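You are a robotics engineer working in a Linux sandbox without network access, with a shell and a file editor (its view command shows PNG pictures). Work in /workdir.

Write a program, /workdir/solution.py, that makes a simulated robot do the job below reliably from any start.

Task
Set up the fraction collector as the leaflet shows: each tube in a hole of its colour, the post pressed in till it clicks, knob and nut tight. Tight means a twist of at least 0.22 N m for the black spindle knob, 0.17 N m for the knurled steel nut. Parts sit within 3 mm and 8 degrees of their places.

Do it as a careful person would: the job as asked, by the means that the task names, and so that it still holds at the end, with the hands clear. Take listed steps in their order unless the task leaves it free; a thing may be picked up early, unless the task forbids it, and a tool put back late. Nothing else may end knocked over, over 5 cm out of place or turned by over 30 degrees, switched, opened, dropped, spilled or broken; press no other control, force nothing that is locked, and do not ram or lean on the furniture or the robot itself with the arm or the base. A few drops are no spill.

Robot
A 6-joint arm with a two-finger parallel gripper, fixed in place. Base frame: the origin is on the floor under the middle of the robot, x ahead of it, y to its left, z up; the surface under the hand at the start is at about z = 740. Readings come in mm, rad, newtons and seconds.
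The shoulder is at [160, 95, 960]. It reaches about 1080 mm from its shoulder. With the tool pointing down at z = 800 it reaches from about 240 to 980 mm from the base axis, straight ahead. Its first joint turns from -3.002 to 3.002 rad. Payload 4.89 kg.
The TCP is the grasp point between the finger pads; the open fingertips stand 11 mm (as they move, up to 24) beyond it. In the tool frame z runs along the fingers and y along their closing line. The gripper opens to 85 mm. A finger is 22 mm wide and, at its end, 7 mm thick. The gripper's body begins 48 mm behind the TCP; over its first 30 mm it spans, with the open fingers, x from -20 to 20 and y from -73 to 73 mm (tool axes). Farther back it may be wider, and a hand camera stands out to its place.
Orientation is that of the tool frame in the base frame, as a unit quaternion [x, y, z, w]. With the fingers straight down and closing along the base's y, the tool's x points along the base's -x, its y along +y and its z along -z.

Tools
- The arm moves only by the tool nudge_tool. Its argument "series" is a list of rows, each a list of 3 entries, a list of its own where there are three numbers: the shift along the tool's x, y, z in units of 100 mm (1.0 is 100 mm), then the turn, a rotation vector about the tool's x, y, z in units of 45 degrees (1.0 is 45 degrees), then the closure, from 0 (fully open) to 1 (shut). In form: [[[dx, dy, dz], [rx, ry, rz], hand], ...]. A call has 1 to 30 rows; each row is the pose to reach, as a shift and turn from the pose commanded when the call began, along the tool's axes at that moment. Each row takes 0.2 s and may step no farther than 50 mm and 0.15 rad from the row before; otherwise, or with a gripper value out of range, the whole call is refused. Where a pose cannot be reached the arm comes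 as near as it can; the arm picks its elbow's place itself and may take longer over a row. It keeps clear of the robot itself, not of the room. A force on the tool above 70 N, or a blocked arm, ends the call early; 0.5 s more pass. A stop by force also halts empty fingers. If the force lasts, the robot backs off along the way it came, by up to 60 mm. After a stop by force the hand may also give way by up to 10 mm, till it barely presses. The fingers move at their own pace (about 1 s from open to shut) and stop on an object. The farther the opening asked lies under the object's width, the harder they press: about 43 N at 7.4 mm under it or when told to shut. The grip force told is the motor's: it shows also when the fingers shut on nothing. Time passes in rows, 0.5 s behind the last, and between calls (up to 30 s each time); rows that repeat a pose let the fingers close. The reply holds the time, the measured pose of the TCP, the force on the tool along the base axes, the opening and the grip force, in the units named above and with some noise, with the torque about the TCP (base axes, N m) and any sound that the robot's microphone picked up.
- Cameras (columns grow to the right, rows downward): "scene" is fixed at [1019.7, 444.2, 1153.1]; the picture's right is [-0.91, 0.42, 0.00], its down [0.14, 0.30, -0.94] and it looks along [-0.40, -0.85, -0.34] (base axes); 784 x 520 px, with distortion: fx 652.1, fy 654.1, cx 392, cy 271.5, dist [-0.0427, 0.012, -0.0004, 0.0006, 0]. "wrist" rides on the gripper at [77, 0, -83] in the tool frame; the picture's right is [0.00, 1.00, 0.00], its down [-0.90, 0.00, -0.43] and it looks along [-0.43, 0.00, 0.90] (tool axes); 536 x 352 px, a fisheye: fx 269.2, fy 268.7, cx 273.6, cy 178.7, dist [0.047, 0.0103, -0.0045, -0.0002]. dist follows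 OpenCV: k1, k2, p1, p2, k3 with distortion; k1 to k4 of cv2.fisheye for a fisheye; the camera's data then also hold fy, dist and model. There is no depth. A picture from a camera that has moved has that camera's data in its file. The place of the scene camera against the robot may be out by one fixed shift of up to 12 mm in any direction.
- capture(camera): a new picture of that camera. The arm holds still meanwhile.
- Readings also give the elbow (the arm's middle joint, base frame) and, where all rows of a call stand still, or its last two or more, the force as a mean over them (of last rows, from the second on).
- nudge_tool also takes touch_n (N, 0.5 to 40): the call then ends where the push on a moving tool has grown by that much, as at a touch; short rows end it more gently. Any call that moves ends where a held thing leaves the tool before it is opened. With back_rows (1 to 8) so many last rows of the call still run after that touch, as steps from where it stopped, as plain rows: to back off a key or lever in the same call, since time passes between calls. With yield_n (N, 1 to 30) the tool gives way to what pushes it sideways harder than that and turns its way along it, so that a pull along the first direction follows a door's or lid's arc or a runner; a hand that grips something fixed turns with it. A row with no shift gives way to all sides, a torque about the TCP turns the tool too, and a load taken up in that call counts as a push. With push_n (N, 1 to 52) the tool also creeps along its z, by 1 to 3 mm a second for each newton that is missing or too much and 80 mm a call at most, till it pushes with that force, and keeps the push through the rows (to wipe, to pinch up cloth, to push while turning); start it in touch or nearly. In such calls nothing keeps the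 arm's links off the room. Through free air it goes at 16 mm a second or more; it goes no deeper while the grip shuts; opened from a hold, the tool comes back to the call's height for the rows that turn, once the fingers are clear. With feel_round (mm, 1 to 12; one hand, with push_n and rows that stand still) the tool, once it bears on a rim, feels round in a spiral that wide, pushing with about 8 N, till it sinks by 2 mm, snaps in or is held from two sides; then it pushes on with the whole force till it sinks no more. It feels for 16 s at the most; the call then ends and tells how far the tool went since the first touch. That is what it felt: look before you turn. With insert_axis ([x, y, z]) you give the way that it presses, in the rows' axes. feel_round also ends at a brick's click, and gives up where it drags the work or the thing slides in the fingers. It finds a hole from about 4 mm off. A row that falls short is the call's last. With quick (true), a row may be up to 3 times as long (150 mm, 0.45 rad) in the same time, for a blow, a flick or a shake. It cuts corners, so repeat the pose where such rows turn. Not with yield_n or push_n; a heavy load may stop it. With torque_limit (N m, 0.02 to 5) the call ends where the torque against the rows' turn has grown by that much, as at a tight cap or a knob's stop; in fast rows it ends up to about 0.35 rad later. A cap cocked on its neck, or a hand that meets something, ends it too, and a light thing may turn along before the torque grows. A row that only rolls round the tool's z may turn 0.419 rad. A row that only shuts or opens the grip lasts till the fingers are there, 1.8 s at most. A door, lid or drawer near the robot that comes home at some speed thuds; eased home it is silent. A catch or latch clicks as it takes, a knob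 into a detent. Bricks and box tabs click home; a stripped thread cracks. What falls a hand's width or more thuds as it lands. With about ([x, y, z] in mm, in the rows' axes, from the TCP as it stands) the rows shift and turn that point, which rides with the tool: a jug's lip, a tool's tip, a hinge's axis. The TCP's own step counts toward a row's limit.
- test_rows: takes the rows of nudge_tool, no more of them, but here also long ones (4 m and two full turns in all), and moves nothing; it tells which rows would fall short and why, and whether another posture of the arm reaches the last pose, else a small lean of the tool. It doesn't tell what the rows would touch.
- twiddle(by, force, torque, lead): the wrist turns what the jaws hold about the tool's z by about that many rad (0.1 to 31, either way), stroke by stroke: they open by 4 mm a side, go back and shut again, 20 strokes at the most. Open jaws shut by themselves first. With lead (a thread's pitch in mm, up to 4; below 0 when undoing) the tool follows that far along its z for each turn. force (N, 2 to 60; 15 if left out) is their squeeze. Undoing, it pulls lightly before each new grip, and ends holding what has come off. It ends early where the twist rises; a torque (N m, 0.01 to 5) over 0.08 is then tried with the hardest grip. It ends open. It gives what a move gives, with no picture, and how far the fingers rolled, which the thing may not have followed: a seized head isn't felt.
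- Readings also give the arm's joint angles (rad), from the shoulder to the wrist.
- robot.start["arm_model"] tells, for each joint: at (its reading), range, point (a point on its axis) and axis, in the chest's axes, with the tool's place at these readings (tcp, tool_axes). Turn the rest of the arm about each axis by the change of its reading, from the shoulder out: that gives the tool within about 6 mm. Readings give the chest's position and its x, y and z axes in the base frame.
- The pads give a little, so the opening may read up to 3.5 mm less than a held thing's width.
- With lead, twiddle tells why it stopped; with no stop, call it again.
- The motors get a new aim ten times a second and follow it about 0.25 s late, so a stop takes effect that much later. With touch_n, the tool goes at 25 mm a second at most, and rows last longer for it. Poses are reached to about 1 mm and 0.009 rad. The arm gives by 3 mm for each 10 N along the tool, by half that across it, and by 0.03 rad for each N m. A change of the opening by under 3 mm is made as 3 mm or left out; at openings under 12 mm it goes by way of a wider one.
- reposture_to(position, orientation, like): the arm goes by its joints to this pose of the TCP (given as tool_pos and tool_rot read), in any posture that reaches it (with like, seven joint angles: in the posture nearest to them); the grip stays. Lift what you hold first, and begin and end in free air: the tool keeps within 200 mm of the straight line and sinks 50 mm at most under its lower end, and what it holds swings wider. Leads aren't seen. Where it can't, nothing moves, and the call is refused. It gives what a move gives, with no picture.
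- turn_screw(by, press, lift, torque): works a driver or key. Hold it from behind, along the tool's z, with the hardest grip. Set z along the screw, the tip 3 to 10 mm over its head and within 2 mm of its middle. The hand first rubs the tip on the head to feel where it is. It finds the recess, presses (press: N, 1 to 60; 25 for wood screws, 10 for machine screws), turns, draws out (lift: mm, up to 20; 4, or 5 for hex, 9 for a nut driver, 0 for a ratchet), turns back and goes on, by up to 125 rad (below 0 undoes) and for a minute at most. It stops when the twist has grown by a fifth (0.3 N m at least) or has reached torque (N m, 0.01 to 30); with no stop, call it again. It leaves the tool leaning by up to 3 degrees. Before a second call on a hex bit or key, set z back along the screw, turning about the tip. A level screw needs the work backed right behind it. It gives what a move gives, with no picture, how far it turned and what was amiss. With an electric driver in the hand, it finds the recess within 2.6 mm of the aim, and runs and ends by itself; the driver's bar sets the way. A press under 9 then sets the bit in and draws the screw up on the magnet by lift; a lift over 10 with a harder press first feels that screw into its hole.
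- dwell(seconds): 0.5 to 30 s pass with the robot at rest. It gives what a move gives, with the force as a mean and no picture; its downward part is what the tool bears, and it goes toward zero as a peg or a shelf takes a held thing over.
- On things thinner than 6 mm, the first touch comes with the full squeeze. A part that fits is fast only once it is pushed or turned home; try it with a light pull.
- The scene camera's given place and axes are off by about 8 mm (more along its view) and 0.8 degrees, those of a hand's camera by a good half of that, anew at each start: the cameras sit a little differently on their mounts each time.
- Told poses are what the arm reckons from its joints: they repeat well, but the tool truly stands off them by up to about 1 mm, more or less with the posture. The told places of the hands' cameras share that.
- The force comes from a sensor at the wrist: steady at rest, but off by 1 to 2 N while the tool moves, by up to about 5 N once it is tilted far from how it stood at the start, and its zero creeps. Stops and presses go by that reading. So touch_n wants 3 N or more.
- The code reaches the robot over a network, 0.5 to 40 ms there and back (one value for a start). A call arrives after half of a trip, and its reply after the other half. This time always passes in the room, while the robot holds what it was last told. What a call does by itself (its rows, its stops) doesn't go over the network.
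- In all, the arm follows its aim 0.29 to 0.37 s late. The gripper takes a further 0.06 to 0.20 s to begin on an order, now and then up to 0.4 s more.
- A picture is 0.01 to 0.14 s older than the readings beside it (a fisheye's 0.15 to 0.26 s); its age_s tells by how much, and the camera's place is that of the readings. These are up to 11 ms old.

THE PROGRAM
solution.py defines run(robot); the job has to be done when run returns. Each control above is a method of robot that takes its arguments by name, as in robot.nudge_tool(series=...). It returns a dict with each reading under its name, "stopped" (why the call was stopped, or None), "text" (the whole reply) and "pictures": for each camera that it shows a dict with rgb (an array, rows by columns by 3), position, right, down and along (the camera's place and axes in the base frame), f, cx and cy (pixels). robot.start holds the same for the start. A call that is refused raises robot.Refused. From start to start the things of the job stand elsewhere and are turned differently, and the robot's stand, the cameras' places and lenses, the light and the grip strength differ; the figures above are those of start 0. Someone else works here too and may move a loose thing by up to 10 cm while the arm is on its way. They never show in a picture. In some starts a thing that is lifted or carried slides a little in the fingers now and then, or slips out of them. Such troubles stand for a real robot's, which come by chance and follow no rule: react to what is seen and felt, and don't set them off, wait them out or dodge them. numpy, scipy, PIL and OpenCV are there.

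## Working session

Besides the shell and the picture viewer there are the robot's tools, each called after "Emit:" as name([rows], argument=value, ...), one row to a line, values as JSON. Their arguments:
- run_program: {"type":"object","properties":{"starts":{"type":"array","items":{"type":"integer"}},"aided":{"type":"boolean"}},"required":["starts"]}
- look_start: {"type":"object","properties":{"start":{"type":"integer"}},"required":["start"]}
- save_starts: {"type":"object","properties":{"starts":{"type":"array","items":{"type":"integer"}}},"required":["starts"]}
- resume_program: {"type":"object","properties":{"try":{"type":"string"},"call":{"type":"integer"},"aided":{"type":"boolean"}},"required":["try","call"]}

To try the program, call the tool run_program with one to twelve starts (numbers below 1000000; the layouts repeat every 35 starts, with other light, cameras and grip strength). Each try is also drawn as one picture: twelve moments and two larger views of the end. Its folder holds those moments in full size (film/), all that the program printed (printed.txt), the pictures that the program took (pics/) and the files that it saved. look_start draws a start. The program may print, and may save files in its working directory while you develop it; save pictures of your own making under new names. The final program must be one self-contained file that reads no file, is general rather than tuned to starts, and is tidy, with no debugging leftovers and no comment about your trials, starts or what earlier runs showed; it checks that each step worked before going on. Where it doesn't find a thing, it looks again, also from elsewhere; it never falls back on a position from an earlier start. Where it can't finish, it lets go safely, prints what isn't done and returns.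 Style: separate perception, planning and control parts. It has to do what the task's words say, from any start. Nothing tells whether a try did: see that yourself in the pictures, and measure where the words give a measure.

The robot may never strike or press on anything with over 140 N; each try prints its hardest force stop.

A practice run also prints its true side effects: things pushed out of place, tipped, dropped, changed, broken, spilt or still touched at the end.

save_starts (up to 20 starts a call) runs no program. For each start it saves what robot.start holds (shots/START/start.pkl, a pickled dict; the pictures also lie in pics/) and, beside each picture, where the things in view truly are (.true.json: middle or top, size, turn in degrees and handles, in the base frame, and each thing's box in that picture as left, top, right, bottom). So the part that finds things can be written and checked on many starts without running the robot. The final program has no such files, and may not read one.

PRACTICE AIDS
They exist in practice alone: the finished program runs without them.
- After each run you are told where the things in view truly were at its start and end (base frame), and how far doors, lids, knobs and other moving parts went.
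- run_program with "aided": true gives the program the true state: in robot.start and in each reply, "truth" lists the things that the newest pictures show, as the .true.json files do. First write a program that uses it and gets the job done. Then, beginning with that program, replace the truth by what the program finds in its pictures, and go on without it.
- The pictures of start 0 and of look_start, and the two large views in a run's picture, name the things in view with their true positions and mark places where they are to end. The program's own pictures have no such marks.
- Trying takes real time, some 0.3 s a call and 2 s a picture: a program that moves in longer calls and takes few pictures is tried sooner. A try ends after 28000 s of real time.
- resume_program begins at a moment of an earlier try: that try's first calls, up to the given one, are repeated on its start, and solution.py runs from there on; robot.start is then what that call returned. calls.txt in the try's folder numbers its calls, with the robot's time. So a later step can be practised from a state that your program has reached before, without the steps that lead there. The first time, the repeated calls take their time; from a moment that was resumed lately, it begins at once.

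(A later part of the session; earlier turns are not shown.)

```bash
cd /workdir; cat src/3_vision.py
```

```text
# ======================================================================================
# Perception: pictures
# ======================================================================================

class Camera:
    """What is learnt about the wrist camera: how it sits on its mount, and its colour cast."""

    def __init__(self):
        self.mount = np.zeros(6)
        self.cast = np.zeros(2)


class View:
    """A picture of the wrist camera, with the hand as it stood."""

    def __init__(self, picture, tool, opening, camera):
        self.picture, self.tool, self.camera = picture, tool, camera
        self.fingers = hand_bodies(tool, opening)[0]
        self.image = cv2.GaussianBlur(picture["rgb"].astype(np.float32), (0, 0), 0.6)
        self.size = np.array(self.image.shape[1::-1])
        self.told_eye = np.array(picture["position"], float)
        self.told_axes = Rotation.from_matrix([picture[k] for k in ("right", "down", "along")])
        self.focal = np.array([picture["f"], picture["fy"]])
        self.centre = np.array([picture["cx"], picture["cy"]])
        self._flows, self._placed = {}, (None, None)

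    @property
    def eye(self):
        return self._placement()[0]

    @property
    def axes(self):
        return self._placement()[1]

    def _placement(self):
        mount = self.camera.mount
        if self._placed[0] is not mount:
            eye = self.told_eye + mount[:3] @ self.told_axes.as_matrix()
            self._placed = mount, (eye, (Rotation.from_rotvec(mount[3:]) * self.told_axes).as_matrix())
        return self._placed[1]

    def imagined_from(self, tool, opening):
        """This view's geometry with the hand elsewhere, to tell what would be seen there."""
        move, view = tool @ inverse(self.tool), copy.copy(self)
        view.tool, view.fingers = tool, hand_bodies(tool, opening)[0]
        view.told_eye = carry(move, self.told_eye)
        view.told_axes = self.told_axes * Rotation.from_matrix(move[:3, :3]).inv()
        view._placed = (None, None)
        return view

    def project(self, points):
        local = (points - self.eye) @ self.axes.T
        aside = np.hypot(local[..., 0], local[..., 1]) + 1e-9
        angle = np.minimum(np.arctan2(aside, local[..., 2]), 1.5)
        bent = angle * np.polyval([*self.picture["dist"][::-1], 1], angle * angle)
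        return local[..., :2] * (bent / aside)[..., None] * self.focal + self.centre

    def rays(self, pixels):
        lens = np.array([[self.focal[0], 0, self.centre[0]], [0, self.focal[1], self.centre[1]], [0, 0, 1]])
        flat = cv2.fisheye.undistortPoints(np.array(pixels, float).reshape(-1, 1, 2), lens,
                                           np.array(self.picture["dist"], float))
        return unit(np.c_[flat[:, 0], np.ones(len(flat))] @ self.axes)

    def inside(self, pixels, margin=4):
        return np.all((pixels > margin) & (pixels < self.size - 1 - margin), axis=-1)

    @cached_property
    def hand_mask(self):
        columns, rows = np.meshgrid(*(np.arange(1.5, n, 4) for n in self.size))
        ends = self.eye + 400 * self.rays(np.c_[columns.ravel(), rows.ravel()])
        mask = self.fingers.hides(self.eye, ends, 0).reshape(rows.shape).astype(np.uint8)
        return cv2.resize(mask, self.size, interpolation=cv2.INTER_NEAREST) > 0

    @property
    def chroma(self):
        logs = np.log(cv2.GaussianBlur(self.image, (0, 0), 0.6) + 4)
        return logs[..., [0, 2]] - logs[..., 1:2]

    def colour_cast(self):
        """The chroma of neutral grey, judged from the dark fingers."""
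        dark = self.hand_mask & (self.image.max(2) < np.percentile(self.image.max(2)[self.hand_mask], 40))
        return np.median(self.chroma[dark], axis=0) - (0.03, -0.07)

    @cached_property
    def colours(self):
        """The colour class of each pixel."""
        red, blue = np.moveaxis(self.chroma - self.camera.cast, 2, 0)
        hue, strength = np.degrees(np.arctan2(blue, red)) % 360, np.hypot(red, blue)
        colours = np.full(hue.shape, PLAIN, np.uint8)
        for colour, middle, width, least in (
                (BARE, 215, 32, 0.06), (GREEN, 215, 25, 0.37), (SLATE, 135, 35, 0.12),
                (BLUE, 130, 25, 0.42), (PURPLE, 58, 28, 0.15), (RED, 0, 20, 0.17),
                (ORANGE, 309, 27, 0.33), (YELLOW, 269, 14, 0.3)):
            colours[(np.abs((hue - middle + 180) % 360 - 180) < width) & (strength > least)] = colour
        colours[self.hand_mask] = UNSEEN
        return colours

    def colours_at(self, points):
        pixels = self.project(points)
        column, row = np.moveaxis(np.clip(pixels + 0.5, 0, self.size - 1).astype(int), -1, 0)
        return np.where(self.inside(pixels, 1), self.colours[row, column], UNSEEN)

    def flow(self, blur):
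        """Edge directions as doubled angles, with a length of about 1 on a clear edge."""
        if blur not in self._flows:
            logs = np.log(self.image + 25)
            dx, dy = (cv2.Sobel(logs, cv2.CV_32F, *order) / 8 for order in ((1, 0), (0, 1)))
            energy = (dx * dx + dy * dy).sum(2)
            flow = np.dstack([(dx * dx - dy * dy).sum(2), 2 * (dx * dy).sum(2)])
            flow /= (cv2.GaussianBlur(energy, (0, 0), 1.2) + 0.003)[..., None]
            self._flows[blur] = cv2.GaussianBlur(flow, (0, 0), blur) * np.hypot(1, blur / 1.3) * 0.7
        return self._flows[blur]

    def sample(self, field, pixels):
        return cv2.remap(field, pixels.astype(np.float32), None, cv2.INTER_LINEAR)

    def visible(self, body, points, others):
        seen = self.inside(self.project(points))
        for other, grow in [(body, -0.6), (self.fingers, 1.0)] + [(other, 0.5) for other in others]:
            if seen.any():
                seen[seen] = ~other.hides(self.eye, points[seen], grow)
        return seen

    def outline(self, body, others):
        """The body's edge points that can be seen, with their normals in the picture."""
        edges = body.shape.edges
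        points, tangents = carry(body.pose, edges[:, :3]), edges[:, 3:6] @ body.pose[:3, :3].T
        sideways = np.cross(tangents, unit(self.eye - points))
        points = points + edges[:, 6:] * unit(sideways)
        seen = self.visible(body, points, others) & (np.linalg.norm(sideways, axis=1) > 0.2)
        points, tangents = points[seen], tangents[seen]
        along = unit(self.project(points + 0.1 * tangents) - self.project(points))
        return points, along[:, ::-1] * (1, -1)

    def nearest_edges(self, pixels, normals, reach):
        """How far along its normal each point lies from an edge, and how clear that edge is."""
        steps = np.arange(-reach - 1, reach + 1.01, 0.25)
        line = pixels[:, None] + steps[None, :, None] * normals[:, None]
        profile = np.log(self.sample(self.image, line) + 25)
        slope, steps = np.linalg.norm(profile[:, 4:] - profile[:, :-4], axis=2), steps[3:-3]
        before, middle, after = slope[:, :-2], slope[:, 1:-1], slope[:, 2:]
        merit = middle * ((middle >= before) & (middle > after)) * np.exp(-0.5 * (steps / reach) ** 2)
        best = np.arange(len(pixels)), merit.argmax(1)
        bend = np.minimum(before[best] - 2 * middle[best] + after[best], -1e-6)
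        offsets = steps[best[1]] + np.clip(0.125 * (before[best] - after[best]) / bend, -0.25, 0.25)
        return offsets, np.clip((merit[best] - 0.04) / 0.12, 0, 1)


# ======================================================================================
# Perception: fitting a body to pictures
# ======================================================================================

def nearby(body, bodies, span=330):
    return [other for other in bodies if other is not body
            and np.linalg.norm(other.middle - body.middle) < span + other.radius]


def showing(body, views, others):
    """The views that show the body, nearest first."""
    shown = [view for view in views if len(view.outline(body, others)[0]) > 0.12 * len(body.shape.edges)]
    return sorted(shown, key=lambda view: np.linalg.norm(view.eye - body.middle))


def best_of(candidates):
    return max(candidates, key=lambda item: item[0], default=(0.0, None))


def agreement(body, views, others, shifts=np.zeros((1, 3)), blur=0.5):
    """How well edges and colours agree with the body at each shift, about 1 at best."""
    edge_sum, colour_sum, edge_count, colour_count = 0, 0, 0, 0
    shape = body.shape
    facing_up = shape.normals @ body.pose[2, :3] > 0.45
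    painted = np.flatnonzero((shape.paint > PLAIN) | (shape.paint == PLAIN) & facing_up)
    painted = painted[::len(painted) // 100 + 1]
    skin = carry(body.pose, shape.skin[painted])
    for view in views:
        points, normals = view.outline(body, others)
        if len(points) < 5:
            continue
        weight = 1 / np.linalg.norm(view.eye - body.middle) ** 2 * 300 ** 2
        flow = view.sample(view.flow(blur), view.project(points + shifts[:, None]))
        doubled = np.c_[normals[:, 0] ** 2 - normals[:, 1] ** 2, 2 * normals[:, 0] * normals[:, 1]]
        edge_sum += weight * np.minimum((flow * doubled).sum(2), 1).sum(1)
        edge_count += weight * len(points)
        seen = view.visible(body, skin, others)
        found, paint = view.colours_at(skin[seen] + shifts[:, None]), shape.paint[painted][seen]
        colour_sum += weight * ((found == paint) | (found == SLATE) & (paint == BLUE)).sum(1)
        colour_count += weight * seen.sum()
    edges = edge_sum / (edge_count + 0.05 * len(shape.edges)) + np.zeros(len(shifts))
    return edges, colour_sum / (colour_count + 1e-6) + np.zeros(len(shifts))


def merit(body, views, others, shifts=np.zeros((1, 3)), blur=0.5):
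    edges, colours = agreement(body, views, others, shifts, blur)
    return edges * (0.3 + 0.7 * np.minimum(colours / 0.4, 1)) + 0.05 * colours


def scan(body, poses, views, others, span, step, axes=np.eye(3)[:2]):
    """The poses, each at its best shift along two axes, best first."""
    ticks = np.arange(-round(span / step), round(span / step) + 1) * step
    shifts = np.stack(np.meshgrid(ticks, ticks), -1).reshape(-1, 2) @ axes
    distance = min(np.linalg.norm(view.eye - body.middle) for view in views)
    blur = 1.0 if step * 270 / distance < 2.6 else 2.0
    found = []
    for pose in poses:
        merits = merit(body.at(pose), views, others, shifts, blur)
        found.append((merits.max(), shifted(pose, shifts[merits.argmax()])))
    return [pose for _, pose in sorted(found, key=lambda item: -item[0])]


def edge_equations(body, view, others, reach):
    """For each edge point: its place, its pixel error, that error's gradient, and a weight."""
    points, normals = view.outline(body, others)
    if len(points) == 0:
        return points, np.zeros(0), points, np.zeros(0)
    pixels = view.project(points)
    errors, weights = view.nearest_edges(pixels, normals, reach)
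    moved = view.project(points[:, None] + 0.1 * np.eye(3)) - pixels[:, None]
    return points, errors, (moved * normals[:, None]).sum(2) / 0.1, weights


def robust_solve(matrix, errors, weights, prior, spread, reach):
    """Least squares that discounts outliers, for a step with the given prior and spread."""
    scale = max(0.3, reach / 4)
    step = np.zeros(matrix.shape[1])
    for round_ in range(6):
        soft = scale * (3 if round_ < 2 else 1)
        share = weights / (1 + ((errors - matrix @ step) / soft) ** 2)
        normal = (matrix.T * share) @ matrix + np.diag(1 / spread ** 2)
        step = np.linalg.solve(normal, (matrix.T * share) @ errors + prior / spread ** 2)
    return step


def refine(body, views, others, spread, axes=np.eye(3), reaches=(3, 2.5, 2, 1.5, 1.5), about=None):
    """The body moved onto its edges. The spread tells how far it may shift along the axes
    and turn about them."""
    total = np.zeros(6)
    about = body.middle if about is None else about
    for reach in reaches:
        rows = [edge_equations(body, view, others, reach) for view in views]
        points, errors, slopes, weights = (np.concatenate(column) for column in zip(*rows))
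        matrix = np.c_[slopes @ axes, np.cross(points - about, slopes) @ axes]
        step = robust_solve(matrix, errors, weights, -total, np.array(spread, float), reach)
        total += step
        body = body.at(shifted(turned(body.pose, axes @ step[3:], about), axes @ step[:3]))
        about = about + axes @ step[:3]
    return body


def calibrate(camera, body, height, views, others, reaches):
    """Fits the camera's mount together with the place of a level body that lies at about
    this height. Returns the body."""
    spread = np.array([50, 50, 0.5, 0.5, 8, 8, 8, 0.012, 0.012, 0.012])
    for reach in reaches:
        rows = []
        for view in views:
            points, errors, slopes, weights = edge_equations(body, view, others, reach)
            rows.append((np.c_[slopes, np.cross(points - body.origin, slopes)[:, 2], -slopes @ view.axes.T,
                               np.cross(points - view.eye, slopes) @ view.axes.T], errors, weights))
        prior = np.r_[0, 0, height - body.origin[2], 0, -camera.mount]
        step = robust_solve(*(np.concatenate(column) for column in zip(*rows)), prior, spread, reach)
        body = body.at(shifted(turned(body.pose, step[3] * UP, body.origin), step[:3]))
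        camera.mount = camera.mount + step[4:]
    return body
```

```bash
cd /workdir; cat src/4_scene.py
```

```text
# ======================================================================================
# Perception: the scene
# ======================================================================================

class Grid:
    """Square cells on the table round a centre."""

    def __init__(self, centre, span, step):
        self.span, self.step = step * round(span / step), step
        ticks = np.arange(-self.span, self.span + step / 2, step)
        self.cells = np.stack(np.meshgrid(centre[0] + ticks, centre[1] + ticks, [0.0]), -1)[:, :, 0]

    def share(self, views, colours, z):
        """For each cell the share of the views that see one of the colours there, at this
        height, and the number of views that see it at all."""
        votes, seen = 0, 0
        for view in views:
            found = view.colours_at(self.cells + z * UP)
            votes, seen = votes + np.isin(found, colours), seen + (found != UNSEEN)
        return (votes / np.maximum(seen, 1)).astype(np.float32), seen

    def disc(self, radius):
        size = 2 * int(radius / self.step + 0.5) + 1
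        return cv2.getStructuringElement(cv2.MORPH_ELLIPSE, (size, size))

    def total(self, field, radius):
        return cv2.filter2D(field, -1, self.disc(radius).astype(np.float32))

    def patches(self, field, radius):
        """How much more of the field lies within the radius of each cell than round it."""
        outer = radius * 1.3 + 14
        inside, around = self.total(field, radius), self.total(field, outer)
        area = self.disc(radius).sum()
        return inside / area - 0.7 * (around - inside) / (self.disc(outer).sum() - area)

    def covered(self, bodies, z, margin):
        cells = self.cells + z * UP
        covered = np.zeros(cells.shape[:2], bool)
        for body in bodies:
            near = np.linalg.norm(cells - body.middle, axis=2) < body.radius + margin
            if near.any():
                covered[near] |= body.distance(cells[near]) < margin
        return covered


def resting(part, lean, table):
    """The part's pose when it rests on the table at this lean, with its spot over the origin."""
    pose = frame(turn=(0, lean, 0))
    x, y, _ = carry(pose, part.spot)
    return shifted(pose, (-x, -y, table - carry(pose, part.shape.skin)[:, 2].min()))


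def is_level(pose):
    return abs(pose[2, 2]) > np.cos(rad(12))


class TableMap:
    """Where the table is bare, and what stands on it besides the known bodies."""

    CLUTTER, FURNITURE, WALL = 28.0, 270.0, 700.0

    def __init__(self, centre, views, table):
        self.grid, self.table = Grid(centre, 760, 4), table
        share, seen = self.grid.share(views, [BARE], table)
        self.seen, self.bare = seen > 0, (share > 0.3) | (share * seen > 1.5)
        self.explained = np.zeros_like(self.bare)
        labels, _ = ndimage.label(ndimage.binary_opening(self.bare, iterations=3))
        top = labels == np.bincount(labels[labels > 0]).argmax()
        self.top = self.grid.cells[top]
        self.border = ConvexHull(self.top[:, :2]).equations

    def holds(self, points, margin=0.0):
        return np.all(points[..., :2] @ self.border[:, :2].T + self.border[:, 2] < -margin, axis=-1)

    def note(self, view):
        self.bare |= ndimage.binary_opening(view.colours_at(self.grid.cells + self.table * UP) == BARE)

    def explain(self, body):
        self.explained |= self.grid.covered([body], self.table + 10, 7)

    def obstacles(self, leaflet):
        """Points on the racks and other low clutter, on big things, and on the wall at the
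        table's right end."""
        cells = self.grid.cells
        unknown = ndimage.binary_opening(self.seen & ~self.bare & ~self.explained)
        points = [cells[unknown & self.holds(cells)] + (self.table + z) * UP for z in (10, self.CLUTTER)]
        yaw = rad(cv2.minAreaRect(self.top[:, :2].astype(np.float32))[2])
        square_on = standing(0, 0, self.table, yaw_of(leaflet.pose) + wrap(4 * (yaw - yaw_of(leaflet.pose))) / 4)
        top = carry(inverse(square_on), self.top)
        big = cv2.morphologyEx(unknown.astype(np.uint8), cv2.MORPH_OPEN, self.grid.disc(55)) > 0
        big &= carry(inverse(square_on), cells)[..., 1] > top[:, 1].min() + 60
        big &= ~ndimage.binary_erosion(big)
        points += [cells[big][::3] + (self.table + z) * UP for z in np.arange(60, self.FURNITURE + 1, 30)]
        y, z = np.meshgrid(np.arange(-300, top[:, 1].max(), 25), np.arange(0, self.WALL, 25))
        wall = np.c_[np.full(y.size, top[:, 0].max()), y.ravel(), z.ravel()]
        return np.vstack(points + [carry(square_on, wall)])

    def free_places(self, bodies, room):
        """Places on the table with so much room round them."""
        free = self.bare & self.holds(self.grid.cells)
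        for z in (10, 60):
            free &= ~self.grid.covered(bodies, self.table + z, 2)
        return self.grid.cells[ndimage.distance_transform_edt(free) * self.grid.step > room]


class Scene:
    """What stands where. A body is replaced whenever it is seen anew."""

    FAIR, GOOD = 0.33, 0.45

    def __init__(self):
        self.camera = Camera()
        self.table = NOMINAL_TABLE
        self.map = None
        self.bodies = []
        self.mounted = []

    def the(self, part):
        return next((body for body in self.bodies if body.part is part), None)

    def replace(self, old, new):
        """Exchanges one body for another. Either may be None."""
        self.bodies = [body for body in self.bodies if body is not old] + ([new] if new else [])
        if old in self.mounted:
            self.mounted = [body for body in self.mounted if body is not old] + ([new] if new else [])
        if new and self.map:
            self.map.explain(new)
        return new

    def move_drive(self, drive):
        """Puts the drive at a new place, with all that is mounted on it."""
        move = drive.pose @ inverse(self.the(DRIVE).pose)
        for body in list(self.mounted):
            self.replace(body, body.at(move @ body.pose))
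        self.replace(self.the(DRIVE), drive)

    def loose(self):
        return [body for body in self.bodies if body.part.grip and body not in self.mounted]

    def settle(self, body, views, others, sag=2.0):
        """Fits a body that rests on something."""
        lean = 1e-4 if is_level(body.pose) else 0.15
        turn = 1e-4 if is_level(body.pose) and not body.part.period else 0.15
        return refine(body, views, others, (6, 6, sag, lean, lean, turn))

    def seeds(self, part, views, grid, z, others, count=8):
        """Places where patches of the part's colours are seen at this height."""
        share, seen = grid.share(views, part.colours, z)
        share[grid.covered(others, z, 4) | (seen == 0)] = 0
        strength = grid.patches(share, part.patch) * np.minimum(seen / min(3, len(views)), 1)
        strength[grid.covered(others, z, 5) | ~grid.disc(grid.span).astype(bool)] = 0
        if self.map:
            strength[~self.map.holds(grid.cells, 15)] = 0
        peaks = strength == cv2.dilate(strength, grid.disc(min(part.patch, 40) + 6))
        peaks &= strength > max(0.03, 0.25 * strength.max())
        return grid.cells[peaks][np.argsort(-strength[peaks])[:count]]

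    def match(self, part, rest, place, views, others):
        """The best fit, with its merit, of the part in this rest near a place."""
        period = part.period if is_level(rest) else 360
        yaws = rad(np.arange(0, max(period, 1), 10 if part is DRIVE else 15))
        poses = [standing(*place[:2], 0, yaw) @ rest for yaw in yaws]
        body = Body(part.shape, poses[0], part)
        others = nearby(body, others)
        views = showing(body, views, others)[:6]
        if not views:
            return 0.0, body
        span, step = (28, 4) if part.patch > 60 else (10, 2)
        fits = [self.settle(body.at(pose), views, others)
                for pose in scan(body, poses, views[:4], others, span, step)[:3]]
        return best_of((merit(fit, views, others)[0], fit) for fit in fits)

    def search(self, part, views, centre, span, former=None):
        """The part as it is found within a span of the centre, or None."""
        others = [body for body in self.bodies if body is not former]
        grid = Grid(centre, span, 4 if part.patch < 60 else 8)
        found = []
        for rests in [part.rests] + [[rest] for rest in part.rare_rests]:
            for lean, height in rests:
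                rest = resting(part, rad(lean), self.table + height)
                for seed in self.seeds(part, views, grid, carry(rest, part.spot)[2], others):
                    found.append(self.match(part, rest, seed, views, others))
            if best_of(found)[0] > self.GOOD:
                break
        best, body = best_of(found)
        return body if best > self.FAIR else None

    def confirm(self, body, views, former=None, span=6):
        """The body fitted near its place in close views, and its merit in the last of them."""
        others = [other for other in nearby(body, self.bodies) if other is not former]
        poses = [body.pose]
        if body.part.period or not is_level(body.pose):
            turn = min(rad(7), 3 / body.radius)
            poses += [turned(body.pose, way * turn * UP, body.spot) for way in (-1, 1)]
        fit = self.settle(body.at(scan(body, poses, views, others, span, 1.2)[0]), views, others)
        return min(merit(fit, shown, others)[0] for shown in (views, views[-1:])), fit

    def held(self, load, view):
        """The load fitted between the fingers, and its merit."""
        axes, grip = view.tool[:3, :3], carry(load.pose, load.part.grip)
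        spread = (2, 1, 1, 0.003, 0.01, 0.03 if load.part is DISC else 0.003)
        fit = refine(load, [view], [], spread, axes, (4, 3, 2, 1.5, 1.5), grip)
        steady = merit(fit, [view], [])[0]
        pitches = rad((0, -5, 5, -11, 11, -18, 18))
        poses = [turned(load.pose, pitch * axes[:, 1], grip) for pitch in pitches]
        slid = [refine(load.at(pose), [view], [], (2, 1, 2, 0.003, 0.08, spread[5]), axes, about=grip)
                for pose in scan(load, poses, [view], [], 12, 1.0, axes.T[[0, 2]])[:2]]
        return best_of([(steady, fit)] + [(merit(body, [view], [])[0] - 0.05, body) for body in slid])

    def find_leaflet(self, views, bearing):
        """The leaflet stands somewhere beyond the drive and faces the robot's side."""
        drive = self.the(DRIVE)
        guesses = [standing(*(drive.middle + 170 * level(yaw))[:2], self.table, yaw - np.pi / 2)
                   for yaw in bearing + rad(np.arange(-48, 49, 6))]
        body = Body(LEAFLET.shape, guesses[0], LEAFLET)
        fits = [refine(body.at(pose), views, [drive], (20, 20, 1e-2, 1e-4, 1e-4, 0.1), reaches=(8, 6, 4, 3, 2))
                for pose in scan(body, guesses, views, [drive], 130, 8)[:4]]
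        return best_of((merit(fit, views, [drive])[0], fit) for fit in fits)
```

```bash
cd /workdir; cat src/5_planning.py src/6_control.py
```

```text
# ======================================================================================
# Planning
# ======================================================================================

class Kinematics:
    """The arm's joints for a pose of the tool, with the elbow up."""

    UPPER_ARM, FOREARM, OFFSET, WRIST, TOOL = 425.0, 392.0, 134.0, 100.0, 242.0

    def __init__(self, start):
        model = start["arm_model"]
        self.shoulder = np.array(start["chest position"]) + model["point"][0]
        self.limits = np.delete(np.array(model["range"], float), 2, axis=0)

    def polar(self, point):
        x, y = point[:2] - self.shoulder[:2]
        return np.hypot(x, y), np.arctan2(y, x)

    def point(self, reach, bearing, z):
        return (self.shoulder + reach * level(bearing)) * (1, 1, 0) + z * UP

    def solve(self, tool, margin=0.12):
        """Joint angles and points along the arm's links, or None if out of reach."""
        along = tool[:3, 2]
        wrist = tool[:3, 3] - self.TOOL * along
        reach, bearing = self.polar(wrist)
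        if reach < 2 * self.OFFSET:
            return None
        pan = bearing - np.arcsin(self.OFFSET / reach)
        out, side = level(pan), level(pan + np.pi / 2)
        link = unit(np.cross(along, side))
        corner = wrist - self.WRIST * link
        end = corner - self.OFFSET * side
        x, z = (end - self.shoulder) @ out, end[2] - self.shoulder[2]
        a, b = self.UPPER_ARM, self.FOREARM
        cosine = (x * x + z * z - a * a - b * b) / (2 * a * b)
        if abs(cosine) > np.cos(0.3):
            return None
        bend = np.arccos(cosine)
        lift = np.arctan2(x, z) - np.arctan2(b * np.sin(bend), a + b * np.cos(bend))
        pitch = lift + bend + np.arctan2(link[2], link @ out)
        roll = np.arctan2(np.cross(link, -tool[:3, 0]) @ along, link @ -tool[:3, 0])
        joints = np.array([pan, lift, bend, pitch, np.arccos(along @ side), roll])
        if np.any(joints < self.limits[:, 0] + margin) or np.any(joints > self.limits[:, 1] - margin):
            return None
        elbow = self.shoulder + a * (np.sin(lift) * out + np.cos(lift) * UP)
        links = np.vstack([np.linspace(wrist, corner, 3), np.linspace(corner, end, 4)[1:],
                           np.linspace(end, elbow, 8)[1:]])
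        return joints, links

    def coordinates(self, tool):
        """Reach, bearing, height, heading and tilt. The heading follows the last joint."""
        solution = self.solve(tool, margin=-0.1)
        reach, bearing = self.polar(tool[:3, 3])
        guess = solution[0][0] - solution[0][5] if solution else bearing
        return np.array([reach, bearing, tool[2, 3], guess + wrap(heading_of(tool) - guess), tilt_of(tool)])

    def within_reach(self, reach, bearing, z, heading, tilt):
        """The pose with these coordinates, drawn in as far as the arm needs."""
        for shorter in np.arange(0, 300, 8):
            tool = tool_pose(self.point(reach - shorter, bearing, z), heading, tilt)
            if self.solve(tool, margin=0.0):
                return tool
        return tool_pose(self.point(reach, bearing, z), heading, tilt)


class Obstacles:
    """The table and points on all that the arm must keep off."""

    AMPLE = 40.0

    def __init__(self, points, table, kinematics):
        self.tree, self.table, self.kinematics = cKDTree(points), table, kinematics

    def gap(self, body, table=True):
        near = self.tree.data[self.tree.query_ball_point(body.middle, body.radius + 20)]
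        gap = body.distance(near).min() if len(near) else self.AMPLE
        return min(gap, self.AMPLE, body.skin[:, 2].min() - self.table + 2.5 if table else np.inf)

    def slack(self, tool, opening, load=None):
        """The room that the hand, the arm and the load have at this pose."""
        solution = self.kinematics.solve(tool)
        if solution is None:
            return -np.inf
        fingers, housing = hand_bodies(tool, opening)
        slack = min(self.gap(fingers), self.gap(housing) - 8, self.tree.query(solution[1])[0].min() - 70)
        return min(slack, self.gap(load)) if load else slack


# A goal is a pose for a part, and how far above that pose the part may first touch something.
Goal = namedtuple("Goal", "pose entry")
# A grasp ends either at the goal or, with a lean, at rest on the table.
Grasp = namedtuple("Grasp", "tool opening lean slack")


def upright_tilt(hold):
    """The hand's tilt at which a part that is held like this stands upright."""
    return np.arctan2(-hold[0, 2], -hold[2, 2])


def posed_over(goal, hold, heading, tilt):
    """The hand's pose at which the held part's origin is at the goal's."""
    tool = tool_pose((0, 0, 0), heading, tilt)
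    return shifted(tool, goal[:3, 3] - (tool @ hold)[:3, 3])


class Planner:
    TILTS = rad((0, 12, -12, 20, 28, -24, 36, -34, 44, 52))
    LEAST_TILT, MOST_TILT = rad(-38), rad(58)
    TRANSIT = 150.0
    ENOUGH = 4.0

    def __init__(self, kinematics, scene):
        self.kinematics, self.scene = kinematics, scene
        self.fixtures = np.array([[1e4, 0, 0]])

    def obstacles(self, without=None):
        points = [body.skin for body in self.scene.bodies if body is not without]
        return Obstacles(np.vstack(points + [self.fixtures]), self.scene.table, self.kinematics)

    def headings(self, point, step=15):
        """Headings all round, beginning with those that point away from the robot."""
        turns = sorted(np.arange(-180 + step, 181, step), key=abs)
        return self.kinematics.polar(point)[1] + rad(turns)

    def route(self, start, goal, opening, hold=None, load=None):
        """Poses that lead up, across and down to the goal, as low as is safe."""
        kinematics, obstacles = self.kinematics, self.obstacles()
        first, last = kinematics.coordinates(start), kinematics.coordinates(goal)
        lowest = max(first[2], last[2])
        if np.linalg.norm(start[:2, 3] - goal[:2, 3]) > 90:
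            hanging = start[2, 3] - load.skin[:, 2].min() if load else 0
            lowest = max(lowest, self.scene.table + self.TRANSIT + max(hanging, 30))
        routes = []
        for height in lowest + np.array([0, 30, 60, 100, 150, 200]):
            corners = [first, np.r_[first[:2], height, first[3:]], np.r_[last[:2], height, last[3:]], last]
            poses = []
            for a, b in zip(corners, corners[1:]):
                count = int(np.max(np.abs(b - a) * (1, max(a[0], b[0]), 1, 300, 300)) / 36 + 0.98)
                poses += [kinematics.within_reach(*c) for c in np.linspace(a, b, count + 1)[1:]]
            worst = np.inf
            for pose in poses[:-1]:
                aside = min(np.linalg.norm(pose[:2, 3] - end[:2, 3])
                            + 100 * abs(wrap(heading_of(pose) - heading_of(end))) for end in (start, goal))
                if aside > 3:
                    room = obstacles.slack(pose, opening, load and load.at(pose @ hold))
                    worst = min(worst, room - min(20, aside / 3))
            routes.append((worst, poses[:-1] + [goal]))
            if worst >= 0:
                break
        return best_of(routes)[1]

    def viewpoint(self, body, view, near, opening, earlier=(), hold=None, load=None, distance=185):
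        """A pose close to another that shows the body from a side that the earlier eyes lack."""
        obstacles, others = self.obstacles(), nearby(body, self.scene.bodies)
        camera = carry(inverse(view.tool), view.eye)
        sides = [unit(body.spot - eye) for eye in earlier]
        aims = [unit(np.array(aim)) for aim in ((-0.42, 0, 1), (-0.2, 0, 1), (0.05, 0, 1), (-0.1, 0.8, 1), (-0.1, -0.8, 1))]
        options = []
        for heading in self.headings(body.spot, 20):
            for tilt in rad((0, 18, 34, -16)):
                axes = tool_pose((0, 0, 0), heading, tilt)
                for rank, aim in enumerate(aims):
                    ray = carry(axes, aim)
                    apart = min([np.arccos(np.clip(ray @ side, -1, 1)) for side in sides] + [rad(42)])
                    slant = abs(np.arccos(-ray[2]) - rad(33))
                    for farther in (0, 45, 110):
                        tool = shifted(axes, body.spot - (distance + farther) * ray - carry(axes, camera))
                        cost = (0.35 * abs(wrap(heading - heading_of(near))) + 0.5 * abs(tilt - tilt_of(near))
                                + 0.06 * rank + farther / 150 - 3 * apart + 0.8 * slant)
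                        options.append((cost, tool))
        alone = len(view.imagined_from(near, opening).outline(body, [])[0])
        fallback = []
        for _, tool in sorted(options, key=lambda item: item[0]):
            if self.kinematics.solve(tool, margin=0.25) is None:
                continue
            carried = load and load.at(tool @ hold)
            imagined = view.imagined_from(tool, opening)
            blockers = others + ([carried] if load else [])
            share = len(imagined.outline(body, blockers)[0]) / max(alone, len(imagined.outline(body, others)[0]), 1)
            if share > 0.25 and obstacles.slack(tool, opening, carried) > 18:
                fallback.append((share, tool))
                if share > 0.75 or len(fallback) > 25:
                    break
        return best_of(fallback)[1]

    def placing(self, part, hold, goal, obstacles, opening):
        """The hand's pose that brings the held part to its goal, and the slack there."""
        tilt = upright_tilt(hold)
        if part.period:
            first = yaw_of(goal.pose) - yaw_of(tool_pose((0, 0, 0), 0, tilt) @ hold)
            headings = first + rad(np.arange(0, 360, part.period))
        else:
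            headings = self.headings(goal.pose[:3, 3])
        options = []
        for heading in headings:
            tool = posed_over(goal.pose, hold, heading, tilt)
            slack = min(obstacles.slack(shifted(tool, z * UP), opening) for z in (0, goal.entry + 35))
            away = abs(wrap(heading - self.kinematics.polar(tool[:3, 3])[1]))
            options.append((min(slack, 7) - 0.4 * away, tool, slack))
        return max(options, key=lambda item: item[0])[1:]

    def grips(self, body):
        """Ways to put the hand round a body, each with a cost."""
        part, grip = body.part, carry(body.pose, body.part.grip)
        if not is_level(body.pose):
            headings = np.arctan2(body.pose[1, 2], body.pose[0, 2]) + np.array([0, np.pi])
        elif part.period:
            headings = yaw_of(body.pose) + rad(np.arange(0, 360, min(part.period, 180)))
        else:
            headings = self.headings(grip)
        if part is DISC:
            headings = self.headings(grip)
        bearing = self.kinematics.polar(grip)[1]
        for tilt in self.TILTS:
            for heading in headings:
                axes = tool_pose((0, 0, 0), heading, tilt)
                for rank, depth in enumerate(part.depths):
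                    tool = shifted(axes, grip - (fingertip(part.width) - depth) * axes[:3, 2])
                    yield 4 * abs(tilt) + 0.4 * abs(wrap(heading - bearing)) + 0.8 * rank, tool

    def endings(self, part, hold, far):
        """What a grasp can end in: None for the goal, or a lean at rest on the table; with a cost."""
        tilt = upright_tilt(hold)
        if abs(tilt) < (rad(1.5) if part in (KNOB, NUT) else rad(46)):
            yield 4 * abs(tilt), None
        if self.LEAST_TILT <= tilt <= self.MOST_TILT and (far or abs(tilt) > rad(5)):
            yield 8 + 3 * abs(tilt - rad(12)), 0.0
        for lean in rad([lean for lean, _ in part.rare_rests if 60 < lean < 100][:1]):
            for way in (-1, 1):
                resting_tilt = wrap(tilt - way * lean)
                if abs(tilt) > rad(115) and self.LEAST_TILT <= resting_tilt <= self.MOST_TILT:
                    yield 20 + 3 * abs(resting_tilt - rad(12)), way * lean

    def grasp(self, body, goal):
        """The best way to take the body on its way to the goal."""
        part, obstacles, own = body.part, self.obstacles(without=body), body.skin
        far = self.kinematics.polar(body.origin)[0] > 780
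        options = [(cost + extra, tool, lean) for cost, tool in self.grips(body)
                   if all(self.kinematics.solve(shifted(tool, z * UP)) for z in (0, 55))
                   for extra, lean in self.endings(part, inverse(tool) @ body.pose, far)]
        at_goal, rated = {}, []
        for cost, tool, lean in sorted(options, key=lambda item: item[0]):
            if rated and best_of(rated)[0] > -cost:
                break
            hold = inverse(tool) @ body.pose
            for extra, opening in ((0, part.width + 13), (1, part.width + 8)):
                slack = min(obstacles.slack(shifted(tool, z * UP), opening) for z in (0, 25, 55))
                slack = min(slack, 3 * hand_bodies(tool, opening)[0].distance(own).min() + 1)
                if lean is None and slack > -5:
                    key = tuple(np.round(10 * hold[:3] if part.period else 10 * hold[:3, 2:]).ravel())
                    if key not in at_goal:
                        at_goal[key] = self.placing(part, hold, goal, obstacles, part.width + 7)[1]
                    slack = min(slack, at_goal[key] + 2)
                lack = max(0, 8 - slack) * 0.4 + max(0, self.ENOUGH - slack) * 4
                rated.append((-cost - extra - lack, Grasp(tool, opening, lean, slack)))
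        grasp = best_of(rated)[1]
        if grasp is None or grasp.slack < -4:
            raise Trouble(f"there is no room to take the {part.name}")
        return grasp

    def setting_down(self, load, hold, lean):
        """The hand's pose that rests the load on a free part of the table at this lean."""
        obstacles, tilt = self.obstacles(), wrap(upright_tilt(hold) - lean)
        for room in (75, 55, 40):
            places = self.scene.map.free_places(self.scene.bodies, room + max(0, load.radius - 40))
            reach = np.linalg.norm(places[:, :2] - self.kinematics.shoulder[:2], axis=1)
            cost = np.linalg.norm(places - load.middle, axis=1) + 5 * np.maximum(np.abs(reach - 580) - 130, 0)
            for place in places[np.argsort(cost)][:1500:40]:
                for heading in self.headings(place, 30):
                    axes = tool_pose((0, 0, 0), heading, tilt)
                    body = load.at(axes @ hold)
                    foot = np.r_[body.middle[:2], body.skin[:, 2].min()]
                    tool = shifted(axes, place + self.scene.table * UP - foot)
                    if min(obstacles.slack(shifted(tool, z * UP), load.part.width + 12) for z in (0, 60)) > 3:
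                        return tool
        raise Trouble(f"there is no room to set the {load.part.name} down")


# ======================================================================================
# Control
# ======================================================================================

class Arm:
    """Moves the hand, and knows what it holds."""

    STEP, TURN, WIDEST = 45.0, 0.14, 85.0

    def __init__(self, robot):
        self.robot, self.reading = robot, robot.start
        self.opening = self.WIDEST
        self.part, self.hold = None, None

    @property
    def tool(self):
        return frame(self.reading["tool_pos"], Rotation.from_quat(self.reading["tool_rot"]).as_rotvec())

    @property
    def load(self):
        return self.part and Body(self.part.shape, self.tool @ self.hold, self.part)

    @property
    def force(self):
        return np.array(self.reading["ft_force"], float)

    def send(self, moves, **options):
        """Runs one call. Each move is a pose relative to the hand's present one."""
        closure = float(np.clip(1 - self.opening / self.WIDEST, 0, 1))
        rows = [[(move[:3, 3] / 100).tolist(),
                 (Rotation.from_matrix(move[:3, :3]).as_rotvec() / rad(45)).tolist(), closure] for move in moves]
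        self.reading = self.robot.nudge_tool(series=rows, **options)
        return not self.reading["stopped"]

    def follow(self, poses, step=STEP, **options):
        """Goes through the poses. Tells whether it got to the end without a stop."""
        path, last = [], self.tool
        for pose in poses:
            move = inverse(last) @ pose
            shift, turn = move[:3, 3], Rotation.from_matrix(move[:3, :3]).as_rotvec()
            count = int(max(np.linalg.norm(shift) / step, np.linalg.norm(turn) / self.TURN)) + 1
            path += [last @ frame(shift * k / count, turn * k / count) for k in range(1, count + 1)]
            last = pose
        path += [last] * 2
        while path:
            batch, path = (path, []) if len(path) <= 22 else (path[:19], path[19:])
            moves = [inverse(self.tool) @ pose for pose in batch]
            if np.linalg.norm(moves[0][:3, 3]) > 49.5 or Rotation.from_matrix(moves[0][:3, :3]).magnitude() > 0.149:
                return self.follow(batch[:1] + path[-1:], step, **options) if False else False
            if not self.send(moves, **options):
                return False
        return True

    def rise(self, height, **options):
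        return self.follow([shifted(self.tool, height * UP)], step=20, **options)

    def touch_down(self, pose, force):
        """Goes toward the pose until something pushes back. Tells whether it did."""
        return not self.follow([pose], step=4, touch_n=force)

    def set_opening(self, opening):
        self.opening = float(np.clip(opening, 0, self.WIDEST))
        self.send([np.eye(4)] * 2)

    def holds(self, part):
        return part.width - 4.5 < self.reading["grip_width"] < part.width + 3 and self.reading["grip_force"] > 4

    def release(self, margin=7):
        part, self.part = self.part, None
        self.set_opening(part.width + margin)

    def press(self, force, farthest):
        """Presses down step by step, giving way sideways, until it clicks or the force is reached."""
        self.send([np.eye(4)] * 3)
        rest, start = self.force, self.tool[2, 3]
        for _ in range(40):
            push = self.force - rest
            if push[2] > force or start - self.tool[2, 3] > farthest:
                break
            aside = np.clip(push / 8, -1, 1) * (1, 1, 0) if np.hypot(*push[:2]) > 3 else 0
            move = frame((aside - 2 * UP) @ self.tool[:3, :3])
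            self.send([move] * 3)
            if "snap" in self.reading["text"] or "click" in self.reading["text"]:
                return True
        return False

    def feel_in(self, force, radius=3.5):
        """Feels for the opening that the load rests on the rim of."""
        down = -self.tool[2, :3]
        self.send([np.eye(4)] * 5, push_n=force, feel_round=radius, insert_axis=down.tolist())

    def screw(self, lead, torque):
        """Turns what is between the jaws until it is tight. Tells whether the twist rose."""
        for _ in range(5):
            self.reading = self.robot.twiddle(by=25, force=25, torque=torque, lead=lead)
            self.opening = self.reading["grip_width"]
            if self.reading["stopped"] or "stopped:" in self.reading["text"]:
                break
        return "rose" in self.reading["text"]

    def twist(self, torque):
        """Twists what the jaws hold up to a torque. Returns the twist that it bore."""
        self.send([np.eye(4)] * 3)
        rest, most = self.reading["wrist_torque"][2], 0.0
        for _ in range(12):
            self.send([frame(turn=(0, 0, 0.012))] * 3)
            most = max(most, self.reading["wrist_torque"][2] - rest)
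            if most > torque:
                break
        return most
```

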